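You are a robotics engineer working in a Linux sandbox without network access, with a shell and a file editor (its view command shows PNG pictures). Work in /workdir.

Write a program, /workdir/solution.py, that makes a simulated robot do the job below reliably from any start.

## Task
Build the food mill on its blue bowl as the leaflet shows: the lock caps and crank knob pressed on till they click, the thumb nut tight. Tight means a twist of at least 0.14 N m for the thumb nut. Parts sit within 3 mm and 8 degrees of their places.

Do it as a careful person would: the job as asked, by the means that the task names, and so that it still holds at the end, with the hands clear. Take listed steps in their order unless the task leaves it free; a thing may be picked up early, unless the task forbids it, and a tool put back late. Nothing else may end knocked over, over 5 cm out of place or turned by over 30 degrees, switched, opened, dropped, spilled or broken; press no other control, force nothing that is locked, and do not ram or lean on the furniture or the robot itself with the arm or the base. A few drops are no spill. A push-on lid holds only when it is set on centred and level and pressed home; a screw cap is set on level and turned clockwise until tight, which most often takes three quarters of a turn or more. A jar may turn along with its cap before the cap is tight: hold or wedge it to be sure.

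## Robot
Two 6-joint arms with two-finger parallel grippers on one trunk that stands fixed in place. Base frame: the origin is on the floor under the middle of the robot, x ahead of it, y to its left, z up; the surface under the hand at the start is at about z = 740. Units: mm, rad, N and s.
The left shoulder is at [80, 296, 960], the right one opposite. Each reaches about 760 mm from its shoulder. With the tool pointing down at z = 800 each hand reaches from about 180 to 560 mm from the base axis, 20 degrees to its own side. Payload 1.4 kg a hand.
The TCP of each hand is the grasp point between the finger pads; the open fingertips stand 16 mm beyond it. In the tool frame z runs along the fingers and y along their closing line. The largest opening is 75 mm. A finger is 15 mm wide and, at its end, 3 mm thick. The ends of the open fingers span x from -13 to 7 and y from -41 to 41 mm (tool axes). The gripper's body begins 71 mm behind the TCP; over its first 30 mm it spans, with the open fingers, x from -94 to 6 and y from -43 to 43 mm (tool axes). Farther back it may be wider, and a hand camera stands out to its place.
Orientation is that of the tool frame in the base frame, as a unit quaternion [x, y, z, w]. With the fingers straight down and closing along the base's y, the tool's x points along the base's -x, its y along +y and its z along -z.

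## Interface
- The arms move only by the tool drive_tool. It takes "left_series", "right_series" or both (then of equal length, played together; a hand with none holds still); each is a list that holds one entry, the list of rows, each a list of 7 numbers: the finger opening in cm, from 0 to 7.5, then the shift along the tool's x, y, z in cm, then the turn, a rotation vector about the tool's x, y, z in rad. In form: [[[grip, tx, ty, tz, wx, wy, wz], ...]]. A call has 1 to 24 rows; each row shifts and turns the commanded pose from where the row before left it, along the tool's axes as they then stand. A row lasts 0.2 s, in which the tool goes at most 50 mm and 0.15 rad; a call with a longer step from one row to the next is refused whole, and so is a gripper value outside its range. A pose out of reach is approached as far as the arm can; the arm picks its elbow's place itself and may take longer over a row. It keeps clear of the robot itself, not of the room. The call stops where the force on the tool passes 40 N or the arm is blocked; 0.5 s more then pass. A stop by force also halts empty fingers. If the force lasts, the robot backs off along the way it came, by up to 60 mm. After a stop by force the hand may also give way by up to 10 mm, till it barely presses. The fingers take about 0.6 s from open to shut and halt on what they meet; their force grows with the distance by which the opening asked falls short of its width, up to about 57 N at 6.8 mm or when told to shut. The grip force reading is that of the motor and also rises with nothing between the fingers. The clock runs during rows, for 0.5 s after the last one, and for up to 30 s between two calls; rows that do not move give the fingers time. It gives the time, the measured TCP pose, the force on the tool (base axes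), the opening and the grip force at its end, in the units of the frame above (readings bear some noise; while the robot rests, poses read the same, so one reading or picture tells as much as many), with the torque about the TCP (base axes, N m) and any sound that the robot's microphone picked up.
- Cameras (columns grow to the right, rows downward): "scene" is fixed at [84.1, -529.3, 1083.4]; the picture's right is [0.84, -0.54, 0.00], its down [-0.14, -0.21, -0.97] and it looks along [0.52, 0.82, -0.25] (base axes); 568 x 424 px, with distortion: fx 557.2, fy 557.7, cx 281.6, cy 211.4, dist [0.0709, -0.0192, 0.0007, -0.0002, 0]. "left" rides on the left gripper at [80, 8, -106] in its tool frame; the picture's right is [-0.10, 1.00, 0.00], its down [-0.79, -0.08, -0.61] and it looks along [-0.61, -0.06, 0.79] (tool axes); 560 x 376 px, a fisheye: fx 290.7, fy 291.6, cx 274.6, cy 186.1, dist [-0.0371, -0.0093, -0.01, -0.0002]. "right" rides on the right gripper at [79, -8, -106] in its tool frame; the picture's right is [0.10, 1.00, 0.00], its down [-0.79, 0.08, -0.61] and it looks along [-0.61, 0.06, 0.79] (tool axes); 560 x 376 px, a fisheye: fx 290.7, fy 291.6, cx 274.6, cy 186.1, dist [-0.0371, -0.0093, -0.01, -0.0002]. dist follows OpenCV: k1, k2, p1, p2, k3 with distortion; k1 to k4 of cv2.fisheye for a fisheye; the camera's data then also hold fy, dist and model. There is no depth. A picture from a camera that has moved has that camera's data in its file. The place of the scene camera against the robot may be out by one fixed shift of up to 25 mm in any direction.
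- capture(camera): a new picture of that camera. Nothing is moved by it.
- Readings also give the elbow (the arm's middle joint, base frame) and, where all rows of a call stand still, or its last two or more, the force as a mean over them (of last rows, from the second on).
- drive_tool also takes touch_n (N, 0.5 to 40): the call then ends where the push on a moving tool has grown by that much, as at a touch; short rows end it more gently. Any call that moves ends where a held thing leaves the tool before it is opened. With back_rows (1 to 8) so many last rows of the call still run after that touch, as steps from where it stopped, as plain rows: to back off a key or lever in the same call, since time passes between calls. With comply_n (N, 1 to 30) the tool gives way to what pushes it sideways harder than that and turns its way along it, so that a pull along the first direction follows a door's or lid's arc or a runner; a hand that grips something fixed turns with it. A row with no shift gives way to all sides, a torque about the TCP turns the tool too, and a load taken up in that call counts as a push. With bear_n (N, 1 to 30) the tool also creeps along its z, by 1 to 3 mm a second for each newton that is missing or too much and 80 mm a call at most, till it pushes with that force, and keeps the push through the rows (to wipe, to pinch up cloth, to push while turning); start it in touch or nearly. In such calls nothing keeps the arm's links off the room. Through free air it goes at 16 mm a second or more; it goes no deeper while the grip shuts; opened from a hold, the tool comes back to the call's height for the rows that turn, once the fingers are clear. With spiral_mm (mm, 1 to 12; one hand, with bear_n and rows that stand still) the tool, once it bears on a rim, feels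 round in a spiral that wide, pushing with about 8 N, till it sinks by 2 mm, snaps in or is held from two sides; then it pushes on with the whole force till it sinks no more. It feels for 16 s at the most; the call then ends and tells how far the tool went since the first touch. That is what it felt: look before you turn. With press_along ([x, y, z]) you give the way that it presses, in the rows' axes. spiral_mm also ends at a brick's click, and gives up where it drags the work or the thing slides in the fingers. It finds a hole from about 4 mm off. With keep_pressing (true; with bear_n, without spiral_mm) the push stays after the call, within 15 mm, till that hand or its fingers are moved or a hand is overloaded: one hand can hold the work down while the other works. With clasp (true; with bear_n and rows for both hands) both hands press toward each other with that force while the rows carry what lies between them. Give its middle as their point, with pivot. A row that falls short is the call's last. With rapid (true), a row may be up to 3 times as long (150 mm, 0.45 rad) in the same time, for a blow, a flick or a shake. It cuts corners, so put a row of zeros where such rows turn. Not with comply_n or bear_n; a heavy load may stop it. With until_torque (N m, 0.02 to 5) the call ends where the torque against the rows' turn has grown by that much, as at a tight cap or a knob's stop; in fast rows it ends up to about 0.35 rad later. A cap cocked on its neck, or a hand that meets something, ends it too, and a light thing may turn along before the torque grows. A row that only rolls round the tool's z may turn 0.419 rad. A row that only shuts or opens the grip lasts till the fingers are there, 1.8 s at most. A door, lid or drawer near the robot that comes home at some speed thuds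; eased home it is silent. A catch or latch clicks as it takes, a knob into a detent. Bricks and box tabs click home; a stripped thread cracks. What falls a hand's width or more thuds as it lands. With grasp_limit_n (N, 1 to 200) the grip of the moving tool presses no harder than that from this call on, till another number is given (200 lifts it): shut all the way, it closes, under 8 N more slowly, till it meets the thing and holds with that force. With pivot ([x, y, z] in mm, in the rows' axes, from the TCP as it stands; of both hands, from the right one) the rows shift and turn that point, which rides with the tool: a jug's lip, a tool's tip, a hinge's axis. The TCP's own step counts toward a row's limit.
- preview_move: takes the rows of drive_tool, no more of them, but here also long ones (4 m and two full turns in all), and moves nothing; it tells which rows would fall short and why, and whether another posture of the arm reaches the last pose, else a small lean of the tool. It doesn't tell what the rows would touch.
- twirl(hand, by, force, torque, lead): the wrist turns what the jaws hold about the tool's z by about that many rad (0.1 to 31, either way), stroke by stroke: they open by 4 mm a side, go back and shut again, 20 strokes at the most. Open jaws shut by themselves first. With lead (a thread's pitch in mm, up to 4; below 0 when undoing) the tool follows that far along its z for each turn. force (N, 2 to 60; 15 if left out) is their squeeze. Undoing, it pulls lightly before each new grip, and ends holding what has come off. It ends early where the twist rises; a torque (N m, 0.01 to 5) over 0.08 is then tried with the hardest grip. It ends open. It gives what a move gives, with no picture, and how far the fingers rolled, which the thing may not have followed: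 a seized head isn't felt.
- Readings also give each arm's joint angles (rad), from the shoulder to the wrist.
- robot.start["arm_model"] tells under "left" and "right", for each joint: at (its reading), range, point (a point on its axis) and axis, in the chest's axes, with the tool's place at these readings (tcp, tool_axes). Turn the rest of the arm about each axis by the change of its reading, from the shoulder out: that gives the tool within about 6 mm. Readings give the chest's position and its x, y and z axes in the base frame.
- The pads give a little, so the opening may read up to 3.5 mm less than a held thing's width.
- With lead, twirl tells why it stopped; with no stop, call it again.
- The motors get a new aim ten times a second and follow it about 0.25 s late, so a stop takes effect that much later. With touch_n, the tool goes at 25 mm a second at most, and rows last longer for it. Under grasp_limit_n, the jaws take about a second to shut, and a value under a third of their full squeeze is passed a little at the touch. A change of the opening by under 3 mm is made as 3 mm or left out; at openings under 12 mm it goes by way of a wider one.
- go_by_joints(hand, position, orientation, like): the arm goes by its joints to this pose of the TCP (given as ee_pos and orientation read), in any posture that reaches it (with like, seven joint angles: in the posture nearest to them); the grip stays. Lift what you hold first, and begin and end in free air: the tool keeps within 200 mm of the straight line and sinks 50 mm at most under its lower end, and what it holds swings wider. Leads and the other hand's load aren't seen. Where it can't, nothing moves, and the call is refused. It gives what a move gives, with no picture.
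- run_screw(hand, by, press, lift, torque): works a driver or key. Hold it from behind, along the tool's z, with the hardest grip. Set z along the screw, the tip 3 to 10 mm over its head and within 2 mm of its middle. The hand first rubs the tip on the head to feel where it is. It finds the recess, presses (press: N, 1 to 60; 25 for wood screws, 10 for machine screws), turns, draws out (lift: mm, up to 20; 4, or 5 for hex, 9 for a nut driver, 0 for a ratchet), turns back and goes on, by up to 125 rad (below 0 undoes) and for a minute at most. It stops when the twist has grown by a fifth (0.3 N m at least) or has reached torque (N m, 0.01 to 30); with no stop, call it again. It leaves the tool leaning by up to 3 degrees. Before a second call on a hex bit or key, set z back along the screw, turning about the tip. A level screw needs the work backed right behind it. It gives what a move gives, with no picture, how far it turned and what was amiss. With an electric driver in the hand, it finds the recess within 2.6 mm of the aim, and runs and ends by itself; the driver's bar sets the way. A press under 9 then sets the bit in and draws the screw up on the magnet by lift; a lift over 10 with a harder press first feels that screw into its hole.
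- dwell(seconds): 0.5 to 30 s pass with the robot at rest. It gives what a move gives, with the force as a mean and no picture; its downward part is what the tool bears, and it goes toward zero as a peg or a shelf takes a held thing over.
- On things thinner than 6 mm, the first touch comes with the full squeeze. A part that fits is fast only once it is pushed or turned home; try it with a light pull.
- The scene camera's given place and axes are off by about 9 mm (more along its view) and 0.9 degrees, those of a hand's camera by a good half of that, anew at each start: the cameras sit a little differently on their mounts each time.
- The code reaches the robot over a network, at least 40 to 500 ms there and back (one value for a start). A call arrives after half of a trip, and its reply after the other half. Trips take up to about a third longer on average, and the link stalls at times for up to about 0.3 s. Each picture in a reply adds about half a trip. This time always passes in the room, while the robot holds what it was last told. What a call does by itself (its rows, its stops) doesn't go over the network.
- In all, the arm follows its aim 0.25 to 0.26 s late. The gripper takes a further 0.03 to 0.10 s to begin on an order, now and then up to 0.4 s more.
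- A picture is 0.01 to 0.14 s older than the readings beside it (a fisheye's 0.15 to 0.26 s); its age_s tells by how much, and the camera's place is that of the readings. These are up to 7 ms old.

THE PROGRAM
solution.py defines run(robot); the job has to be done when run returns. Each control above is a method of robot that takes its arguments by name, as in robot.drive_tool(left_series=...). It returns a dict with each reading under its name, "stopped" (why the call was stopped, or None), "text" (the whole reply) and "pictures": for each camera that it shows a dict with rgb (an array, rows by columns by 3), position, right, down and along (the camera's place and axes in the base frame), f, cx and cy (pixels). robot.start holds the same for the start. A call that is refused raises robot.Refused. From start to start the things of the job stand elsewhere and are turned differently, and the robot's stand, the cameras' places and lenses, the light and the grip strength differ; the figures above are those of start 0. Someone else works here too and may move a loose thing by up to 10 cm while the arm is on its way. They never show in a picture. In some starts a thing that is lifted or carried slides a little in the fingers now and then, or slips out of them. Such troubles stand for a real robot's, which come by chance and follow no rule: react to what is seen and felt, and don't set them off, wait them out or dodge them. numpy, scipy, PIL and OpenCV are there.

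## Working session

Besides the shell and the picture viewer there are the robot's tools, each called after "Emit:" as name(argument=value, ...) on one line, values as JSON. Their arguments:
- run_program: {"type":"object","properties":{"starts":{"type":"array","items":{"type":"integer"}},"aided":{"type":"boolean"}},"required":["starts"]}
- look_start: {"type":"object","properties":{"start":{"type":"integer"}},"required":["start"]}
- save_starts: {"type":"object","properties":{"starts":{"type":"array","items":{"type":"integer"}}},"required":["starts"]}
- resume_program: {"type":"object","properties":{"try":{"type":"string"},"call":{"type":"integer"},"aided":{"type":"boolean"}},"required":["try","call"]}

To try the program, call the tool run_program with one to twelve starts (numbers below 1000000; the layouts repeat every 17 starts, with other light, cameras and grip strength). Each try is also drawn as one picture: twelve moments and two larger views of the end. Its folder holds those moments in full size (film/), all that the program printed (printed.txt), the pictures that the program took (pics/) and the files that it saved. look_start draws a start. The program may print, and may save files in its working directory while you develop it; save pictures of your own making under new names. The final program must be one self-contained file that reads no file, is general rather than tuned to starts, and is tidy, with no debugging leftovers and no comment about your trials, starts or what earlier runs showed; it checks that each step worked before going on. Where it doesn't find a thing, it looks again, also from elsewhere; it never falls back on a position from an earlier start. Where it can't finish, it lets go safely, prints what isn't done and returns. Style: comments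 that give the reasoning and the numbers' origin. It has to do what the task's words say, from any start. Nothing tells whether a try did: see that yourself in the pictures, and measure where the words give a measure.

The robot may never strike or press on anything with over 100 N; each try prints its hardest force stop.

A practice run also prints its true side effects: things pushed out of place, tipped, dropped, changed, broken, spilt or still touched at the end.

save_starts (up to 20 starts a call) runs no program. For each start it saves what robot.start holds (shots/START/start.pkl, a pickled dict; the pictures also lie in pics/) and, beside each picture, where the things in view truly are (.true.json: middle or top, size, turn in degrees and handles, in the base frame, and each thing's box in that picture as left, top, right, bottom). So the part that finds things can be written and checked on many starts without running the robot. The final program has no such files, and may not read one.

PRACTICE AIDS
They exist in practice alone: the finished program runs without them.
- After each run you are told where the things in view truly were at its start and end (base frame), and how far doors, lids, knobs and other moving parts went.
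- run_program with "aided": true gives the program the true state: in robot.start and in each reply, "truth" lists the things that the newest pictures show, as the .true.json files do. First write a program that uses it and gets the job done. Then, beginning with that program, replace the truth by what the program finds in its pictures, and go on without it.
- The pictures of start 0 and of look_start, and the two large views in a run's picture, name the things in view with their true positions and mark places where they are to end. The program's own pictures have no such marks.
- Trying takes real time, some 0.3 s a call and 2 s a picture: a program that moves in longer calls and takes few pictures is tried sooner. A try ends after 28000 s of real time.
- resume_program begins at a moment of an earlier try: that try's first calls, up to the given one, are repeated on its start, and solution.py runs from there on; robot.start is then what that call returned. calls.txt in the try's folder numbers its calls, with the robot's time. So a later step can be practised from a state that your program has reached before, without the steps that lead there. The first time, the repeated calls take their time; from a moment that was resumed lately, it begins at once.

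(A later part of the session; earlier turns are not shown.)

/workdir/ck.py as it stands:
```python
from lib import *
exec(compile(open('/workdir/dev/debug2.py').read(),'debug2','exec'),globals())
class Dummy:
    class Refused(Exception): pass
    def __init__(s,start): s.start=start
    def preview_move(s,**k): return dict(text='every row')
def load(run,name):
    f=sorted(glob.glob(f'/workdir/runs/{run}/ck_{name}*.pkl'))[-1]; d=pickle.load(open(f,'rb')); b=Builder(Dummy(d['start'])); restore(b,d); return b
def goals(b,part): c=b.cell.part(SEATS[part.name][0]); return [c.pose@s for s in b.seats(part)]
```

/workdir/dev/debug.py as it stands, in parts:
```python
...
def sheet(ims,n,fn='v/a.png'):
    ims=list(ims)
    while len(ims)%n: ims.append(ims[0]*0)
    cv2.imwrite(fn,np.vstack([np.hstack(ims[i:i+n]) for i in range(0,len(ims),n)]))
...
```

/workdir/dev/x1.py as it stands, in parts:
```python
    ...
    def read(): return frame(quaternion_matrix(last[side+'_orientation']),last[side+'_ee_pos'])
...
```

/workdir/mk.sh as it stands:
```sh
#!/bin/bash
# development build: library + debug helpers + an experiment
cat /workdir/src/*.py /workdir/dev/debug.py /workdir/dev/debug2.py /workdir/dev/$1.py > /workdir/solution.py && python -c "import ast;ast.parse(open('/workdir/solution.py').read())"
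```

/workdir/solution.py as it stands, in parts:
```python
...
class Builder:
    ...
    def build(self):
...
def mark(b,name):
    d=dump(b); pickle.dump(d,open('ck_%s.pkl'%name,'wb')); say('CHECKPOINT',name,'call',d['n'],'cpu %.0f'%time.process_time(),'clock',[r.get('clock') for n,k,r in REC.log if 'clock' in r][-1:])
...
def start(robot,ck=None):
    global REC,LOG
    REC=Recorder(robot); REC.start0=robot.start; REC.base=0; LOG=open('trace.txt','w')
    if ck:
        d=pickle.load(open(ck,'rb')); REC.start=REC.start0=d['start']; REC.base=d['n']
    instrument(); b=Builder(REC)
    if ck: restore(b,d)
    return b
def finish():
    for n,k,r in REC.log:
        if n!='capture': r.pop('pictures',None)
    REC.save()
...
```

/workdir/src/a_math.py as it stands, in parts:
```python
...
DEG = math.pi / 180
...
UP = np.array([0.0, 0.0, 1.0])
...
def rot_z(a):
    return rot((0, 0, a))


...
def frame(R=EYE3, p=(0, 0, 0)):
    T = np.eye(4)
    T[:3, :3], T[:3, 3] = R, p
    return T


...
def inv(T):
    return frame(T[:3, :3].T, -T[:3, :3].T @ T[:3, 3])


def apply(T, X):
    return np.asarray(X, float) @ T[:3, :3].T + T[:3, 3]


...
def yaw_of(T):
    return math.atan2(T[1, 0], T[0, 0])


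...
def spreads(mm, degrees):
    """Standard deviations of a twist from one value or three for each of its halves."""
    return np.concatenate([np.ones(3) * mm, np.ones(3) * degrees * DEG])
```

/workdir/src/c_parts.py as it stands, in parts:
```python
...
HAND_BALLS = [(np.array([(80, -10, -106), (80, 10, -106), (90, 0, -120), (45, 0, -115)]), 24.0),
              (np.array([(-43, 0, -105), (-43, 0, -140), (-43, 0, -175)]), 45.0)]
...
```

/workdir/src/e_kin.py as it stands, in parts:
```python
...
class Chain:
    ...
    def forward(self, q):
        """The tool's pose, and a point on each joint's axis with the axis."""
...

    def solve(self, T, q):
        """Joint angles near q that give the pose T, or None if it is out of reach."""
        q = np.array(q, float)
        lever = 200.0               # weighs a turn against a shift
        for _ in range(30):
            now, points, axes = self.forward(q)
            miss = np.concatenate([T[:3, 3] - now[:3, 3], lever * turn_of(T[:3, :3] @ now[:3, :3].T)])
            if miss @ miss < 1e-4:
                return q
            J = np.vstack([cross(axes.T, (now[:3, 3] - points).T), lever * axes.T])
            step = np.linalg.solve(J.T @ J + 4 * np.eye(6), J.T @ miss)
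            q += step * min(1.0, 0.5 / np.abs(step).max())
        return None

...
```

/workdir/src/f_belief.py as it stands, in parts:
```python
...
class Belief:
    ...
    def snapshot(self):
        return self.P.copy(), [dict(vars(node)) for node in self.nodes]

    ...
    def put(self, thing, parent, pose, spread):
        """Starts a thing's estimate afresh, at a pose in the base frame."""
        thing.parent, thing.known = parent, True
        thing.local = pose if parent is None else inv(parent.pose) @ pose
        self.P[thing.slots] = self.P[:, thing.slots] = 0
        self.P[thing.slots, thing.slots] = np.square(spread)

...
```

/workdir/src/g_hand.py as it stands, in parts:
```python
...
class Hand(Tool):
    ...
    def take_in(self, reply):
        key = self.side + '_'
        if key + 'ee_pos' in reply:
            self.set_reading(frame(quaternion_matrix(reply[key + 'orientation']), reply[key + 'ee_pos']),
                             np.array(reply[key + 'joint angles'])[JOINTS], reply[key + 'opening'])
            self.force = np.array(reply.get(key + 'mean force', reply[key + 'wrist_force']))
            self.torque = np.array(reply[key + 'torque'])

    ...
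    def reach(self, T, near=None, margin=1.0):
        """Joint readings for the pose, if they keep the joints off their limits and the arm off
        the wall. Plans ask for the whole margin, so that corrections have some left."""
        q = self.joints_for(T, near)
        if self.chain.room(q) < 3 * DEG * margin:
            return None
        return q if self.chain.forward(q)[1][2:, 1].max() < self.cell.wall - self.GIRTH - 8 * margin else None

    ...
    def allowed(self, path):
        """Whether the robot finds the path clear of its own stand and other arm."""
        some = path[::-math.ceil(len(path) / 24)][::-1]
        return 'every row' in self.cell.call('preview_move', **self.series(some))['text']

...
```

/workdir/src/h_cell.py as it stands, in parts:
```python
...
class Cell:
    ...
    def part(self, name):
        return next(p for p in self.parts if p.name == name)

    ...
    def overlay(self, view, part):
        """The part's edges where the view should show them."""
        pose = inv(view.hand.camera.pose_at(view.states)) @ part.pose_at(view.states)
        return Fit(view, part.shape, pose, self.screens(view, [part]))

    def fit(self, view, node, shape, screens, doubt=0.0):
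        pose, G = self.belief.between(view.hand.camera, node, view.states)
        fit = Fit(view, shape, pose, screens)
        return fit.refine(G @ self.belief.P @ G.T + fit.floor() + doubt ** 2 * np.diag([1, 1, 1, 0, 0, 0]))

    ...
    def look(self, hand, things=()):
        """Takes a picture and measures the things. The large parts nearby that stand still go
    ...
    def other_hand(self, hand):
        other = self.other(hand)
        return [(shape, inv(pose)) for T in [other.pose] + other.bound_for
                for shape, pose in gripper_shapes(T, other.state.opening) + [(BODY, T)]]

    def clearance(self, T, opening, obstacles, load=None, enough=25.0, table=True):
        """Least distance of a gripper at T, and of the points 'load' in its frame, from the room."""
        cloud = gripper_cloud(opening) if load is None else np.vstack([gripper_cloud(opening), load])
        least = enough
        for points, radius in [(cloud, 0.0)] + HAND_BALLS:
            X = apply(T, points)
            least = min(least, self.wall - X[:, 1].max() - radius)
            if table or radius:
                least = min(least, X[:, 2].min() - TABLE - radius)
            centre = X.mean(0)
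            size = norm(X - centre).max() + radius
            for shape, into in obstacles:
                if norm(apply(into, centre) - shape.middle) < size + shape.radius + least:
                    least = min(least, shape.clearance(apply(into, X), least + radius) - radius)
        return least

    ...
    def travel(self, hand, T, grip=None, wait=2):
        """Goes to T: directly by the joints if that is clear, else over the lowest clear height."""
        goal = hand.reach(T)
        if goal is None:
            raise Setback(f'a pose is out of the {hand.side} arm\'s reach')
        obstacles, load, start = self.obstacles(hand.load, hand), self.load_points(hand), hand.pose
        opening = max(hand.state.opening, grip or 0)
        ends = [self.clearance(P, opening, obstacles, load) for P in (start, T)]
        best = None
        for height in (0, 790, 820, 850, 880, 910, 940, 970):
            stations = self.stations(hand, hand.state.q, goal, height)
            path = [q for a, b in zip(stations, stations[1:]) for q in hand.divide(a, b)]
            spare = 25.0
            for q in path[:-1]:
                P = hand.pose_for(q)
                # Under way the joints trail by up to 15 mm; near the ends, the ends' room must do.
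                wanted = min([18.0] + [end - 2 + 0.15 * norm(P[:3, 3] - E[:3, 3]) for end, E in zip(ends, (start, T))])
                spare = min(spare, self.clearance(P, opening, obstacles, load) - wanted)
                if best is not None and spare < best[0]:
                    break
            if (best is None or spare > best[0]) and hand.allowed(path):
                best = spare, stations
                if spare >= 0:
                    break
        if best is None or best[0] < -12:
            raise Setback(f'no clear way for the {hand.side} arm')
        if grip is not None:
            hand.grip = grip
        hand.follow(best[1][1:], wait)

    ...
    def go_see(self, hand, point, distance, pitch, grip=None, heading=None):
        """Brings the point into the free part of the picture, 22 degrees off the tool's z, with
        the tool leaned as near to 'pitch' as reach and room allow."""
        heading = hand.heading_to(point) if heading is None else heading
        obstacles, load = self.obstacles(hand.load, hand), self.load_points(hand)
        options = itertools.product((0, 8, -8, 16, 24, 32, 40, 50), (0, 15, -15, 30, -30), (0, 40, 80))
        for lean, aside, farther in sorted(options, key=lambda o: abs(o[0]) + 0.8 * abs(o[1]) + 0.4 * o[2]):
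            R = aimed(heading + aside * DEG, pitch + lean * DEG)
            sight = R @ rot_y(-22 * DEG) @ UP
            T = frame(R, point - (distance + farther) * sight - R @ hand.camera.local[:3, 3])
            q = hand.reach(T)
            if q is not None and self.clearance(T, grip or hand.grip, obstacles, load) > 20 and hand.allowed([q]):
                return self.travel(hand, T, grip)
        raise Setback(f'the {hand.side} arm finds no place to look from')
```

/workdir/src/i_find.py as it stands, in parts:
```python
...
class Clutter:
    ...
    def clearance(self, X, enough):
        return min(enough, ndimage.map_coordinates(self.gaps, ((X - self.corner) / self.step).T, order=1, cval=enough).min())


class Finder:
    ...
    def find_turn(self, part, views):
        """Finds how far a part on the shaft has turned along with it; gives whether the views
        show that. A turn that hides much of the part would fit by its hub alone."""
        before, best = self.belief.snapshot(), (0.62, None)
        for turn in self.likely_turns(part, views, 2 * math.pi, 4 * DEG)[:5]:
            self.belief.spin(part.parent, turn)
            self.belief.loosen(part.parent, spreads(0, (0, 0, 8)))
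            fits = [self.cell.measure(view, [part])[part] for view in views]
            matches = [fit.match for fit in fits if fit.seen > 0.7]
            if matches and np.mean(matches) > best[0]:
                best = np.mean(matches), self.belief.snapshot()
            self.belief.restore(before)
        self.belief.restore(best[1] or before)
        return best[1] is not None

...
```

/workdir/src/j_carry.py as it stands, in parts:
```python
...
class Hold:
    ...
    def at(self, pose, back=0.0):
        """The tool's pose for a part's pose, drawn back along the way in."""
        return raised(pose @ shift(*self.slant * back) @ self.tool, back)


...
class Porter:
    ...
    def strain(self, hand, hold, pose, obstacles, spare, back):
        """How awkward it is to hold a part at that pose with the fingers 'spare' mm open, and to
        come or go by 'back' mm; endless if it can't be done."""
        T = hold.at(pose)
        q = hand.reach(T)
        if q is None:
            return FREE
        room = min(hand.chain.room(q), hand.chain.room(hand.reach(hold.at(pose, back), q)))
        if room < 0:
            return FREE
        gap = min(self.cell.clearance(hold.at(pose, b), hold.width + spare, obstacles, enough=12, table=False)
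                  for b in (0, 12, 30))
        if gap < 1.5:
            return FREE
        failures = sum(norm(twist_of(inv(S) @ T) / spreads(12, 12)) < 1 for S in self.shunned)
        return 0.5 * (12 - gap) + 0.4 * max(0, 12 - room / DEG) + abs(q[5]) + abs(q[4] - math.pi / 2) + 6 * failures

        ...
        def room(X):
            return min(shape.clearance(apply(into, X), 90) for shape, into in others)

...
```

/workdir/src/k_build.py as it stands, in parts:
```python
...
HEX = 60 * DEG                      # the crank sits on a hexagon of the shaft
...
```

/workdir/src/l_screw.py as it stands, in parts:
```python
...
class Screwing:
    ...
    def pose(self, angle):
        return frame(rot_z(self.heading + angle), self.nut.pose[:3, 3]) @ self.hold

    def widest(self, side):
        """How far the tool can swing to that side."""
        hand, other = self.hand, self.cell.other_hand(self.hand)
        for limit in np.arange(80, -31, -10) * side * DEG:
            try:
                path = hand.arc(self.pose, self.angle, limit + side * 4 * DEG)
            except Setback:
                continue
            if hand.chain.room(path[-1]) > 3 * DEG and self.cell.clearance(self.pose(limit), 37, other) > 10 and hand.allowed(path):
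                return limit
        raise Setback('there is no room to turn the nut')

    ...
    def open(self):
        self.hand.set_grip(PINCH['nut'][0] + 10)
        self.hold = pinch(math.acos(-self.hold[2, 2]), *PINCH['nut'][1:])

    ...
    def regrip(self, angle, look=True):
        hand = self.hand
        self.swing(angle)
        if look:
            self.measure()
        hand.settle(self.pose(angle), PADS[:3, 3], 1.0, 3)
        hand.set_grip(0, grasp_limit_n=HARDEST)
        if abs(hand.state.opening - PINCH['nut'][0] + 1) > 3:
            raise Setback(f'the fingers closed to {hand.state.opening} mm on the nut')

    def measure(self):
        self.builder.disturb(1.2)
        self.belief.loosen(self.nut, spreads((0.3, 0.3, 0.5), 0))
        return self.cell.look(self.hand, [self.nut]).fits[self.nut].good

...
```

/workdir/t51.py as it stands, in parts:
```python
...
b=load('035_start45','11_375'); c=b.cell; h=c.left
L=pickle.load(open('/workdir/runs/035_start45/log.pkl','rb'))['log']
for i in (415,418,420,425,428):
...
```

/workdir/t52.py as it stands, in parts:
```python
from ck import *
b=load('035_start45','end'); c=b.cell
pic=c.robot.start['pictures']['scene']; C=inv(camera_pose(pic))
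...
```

```bash
cd /workdir; python - <<'E'
def sub(f,a,b,n=1):
    s=open(f).read(); assert s.count(a)>=1,(f,a); open(f,'w').write(s.replace(a,b,n))
sub('src/e_kin.py','''    def solve(self, T, q):''','''    def wrist(self, q):
        """Balls (centres in the tool's frame, radius) about the wrist's two motors, which don't
        roll with the tool. The second one stands out sideways."""
        T, points, axes = self.forward(q)
        drum = points[4] + 22 * axes[4] * np.sign(axes[4] @ (points[4] - points[5]))
        return [(apply(inv(T), [drum]), 37.0), (apply(inv(T), [points[3]]), 48.0)]

    def solve(self, T, q):''')
f='src/h_cell.py'
sub(f,'''    def clearance(self, T, opening, obstacles, load=None, enough=25.0, table=True):
        """Least distance of a gripper at T, and of the points 'load' in its frame, from the room."""''','''    def clearance(self, T, wrist, opening, obstacles, load=None, enough=25.0, table=True):
        """Least distance from the room of a gripper at T, with its wrist's balls and the points
        'load' in its frame."""''')
sub(f,"[(cloud, 0.0)] + HAND_BALLS:","[(cloud, 0.0)] + HAND_BALLS + wrist:")
sub(f,"ends = [self.clearance(P, opening, obstacles, load) for P in (start, T)]","ends = [self.clearance(P, hand.chain.wrist(q), opening, obstacles, load) for P, q in ((start, hand.state.q), (T, goal))]")
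sub(f,"self.clearance(P, opening, obstacles, load) - wanted","self.clearance(P, hand.chain.wrist(q), opening, obstacles, load) - wanted")
sub(f,"            if q is not None and self.clearance(T, grip or hand.grip, obstacles, load) > 20 and hand.allowed([q]):","""            if (q is not None and self.clearance(T, hand.chain.wrist(q), grip or hand.grip, obstacles, load) > 20
                    and hand.allowed([q])):""")
sub('src/j_carry.py',"""        gap = min(self.cell.clearance(hold.at(pose, b), hold.width + spare, obstacles, enough=12, table=False)
""","""        wrist = hand.chain.wrist(q)
        gap = min(self.cell.clearance(hold.at(pose, b), wrist, hold.width + spare, obstacles, enough=12, table=False)
""")
f='src/l_screw.py'
sub(f,"np.arange(80, -31, -10)","np.arange(70, -31, -10)")
sub(f,"""            if hand.chain.room(path[-1]) > 3 * DEG and self.cell.clearance(self.pose(limit), 37, other) > 10 and hand.allowed(path):
""","""            if hand.reach(self.pose(limit + side * 4 * DEG), path[-1]) is not None and hand.allowed(path):
""")
sub(f,"hand, other = self.hand, self.cell.other_hand(self.hand)","hand = self.hand")
f='src/i_find.py'
sub(f,"""            matches = [fit.match for fit in fits if fit.seen > 0.7]
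""","""            matches = [fit.match for fit in fits if fit.seen > plain]
""")
sub(f,"""        before, best = self.belief.snapshot(), (0.62, None)
""","""        before, best = self.belief.snapshot(), (0.62, None)
        plain = 0.4 if any(p.parent is part for p in self.cell.parts) else 0.7
""")
E
cat > t53.py <<'E'
from ck import *
P=pickle.load(open('/workdir/runs/035_start45/log.pkl','rb')); G=P['log']
b=load('035_start45','11_490'); c=b.cell; views=[]
for i in range(490,500):
    n,k,r=G[i]
    for h in c.hands: h.take_in(r)
    if n=='capture' and G[i+1][0]!='capture':
        c.robot.capture=lambda **kw:r; views.append(c.look(c.left))
crank,rotor=c.part('crank'),c.part('rotor'); ims=[]
print([ '%.2f'%c.overlay(v,crank).seen for v in views])
c.belief.put(crank, rotor, rotor.pose @ frame(rot_z(round(yaw_of(crank.local) / HEX) * HEX), 77.5 * UP), spreads(0.5, (1, 1.5, 7)))
print(b.finder.find_turn(crank,views[:2]))
for v in views:
    f=c.measure(v,[crank,rotor]); print([(x.match,x.seen) for x in f.values()],yaw_of(crank.local)/DEG); ims.append(overlay(v,f)[50:550,230:890])
sheet(ims,2)
E
python t53.py
```

```text
['0.49', '0.48', '0.52']
True
[(0.875, 0.46808510638297873), (0.739130437374115, 0.32547169811320753)] 165.84820200560702
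[(0.7719274163246155, 0.41919191919191917), (0.6832824349403381, 0.33497536945812806)] 165.4509566978804
[(0.7801463603973389, 0.5161290322580645), (0.8126431107521057, 0.29523809523809524)] 165.89116384276122
```

View /workdir/v/a.png

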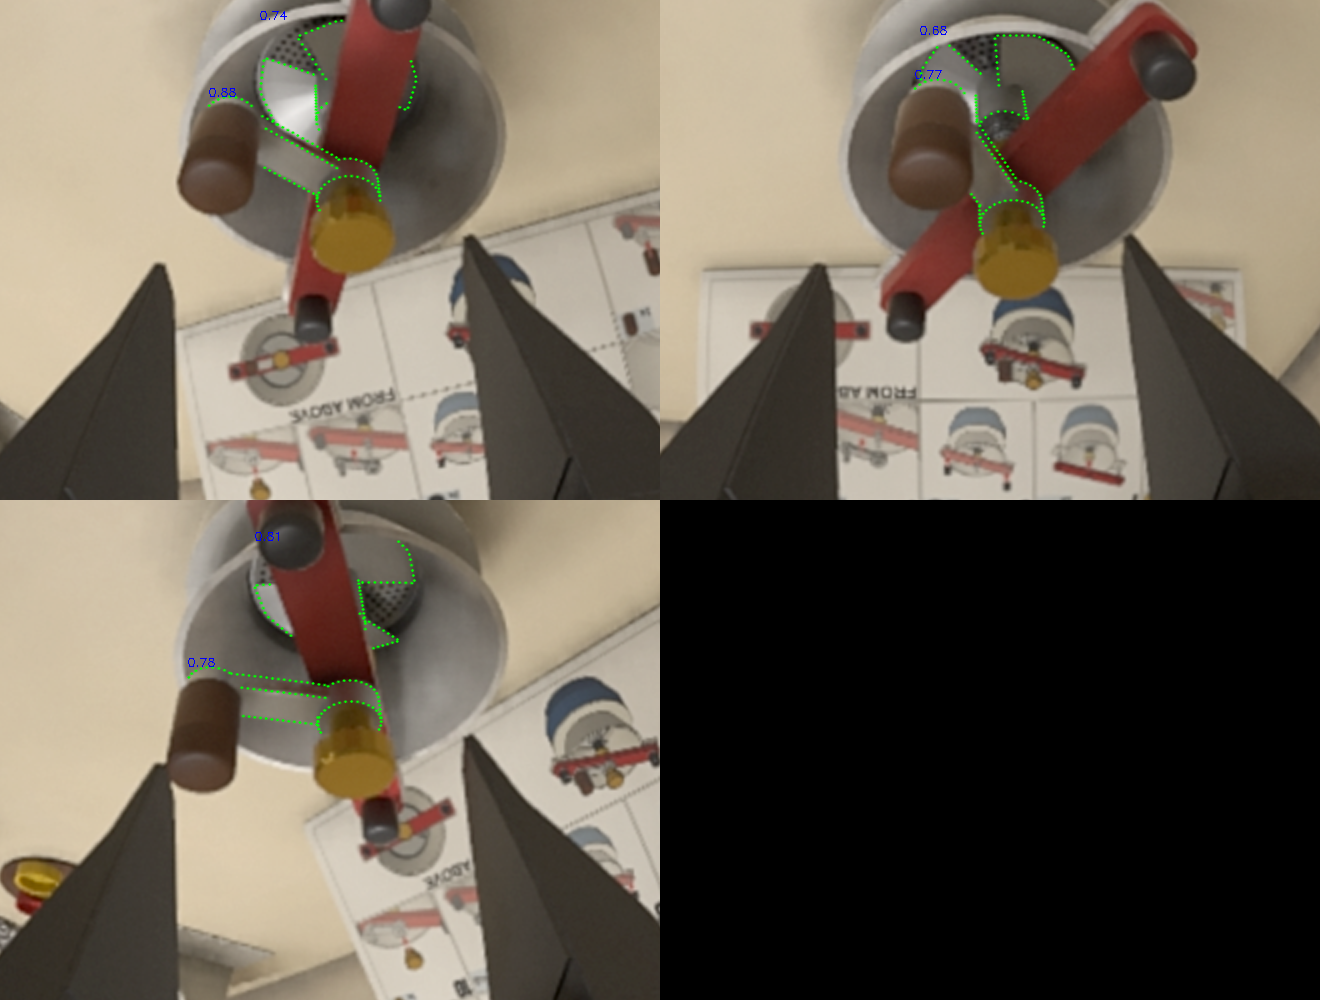

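```bash
cd /workdir; cat > dev/full.py <<'E'
def run(robot):
    global ATTEMPTS
    ATTEMPTS=4
    b=start(robot)
    try: b.build()
    except Exception as e:
        import traceback; traceback.print_exc(file=LOG); print('FAILED',repr(e))
    finally: mark(b,'end'); finish()
E
./mk.sh full; python -m pyflakes solution.py 2>/dev/null | head; df -h . | tail -1; du -sh runs
```

```text
/dev/vda        252G  8.8G   73G  11% /
6.4G	runs
```

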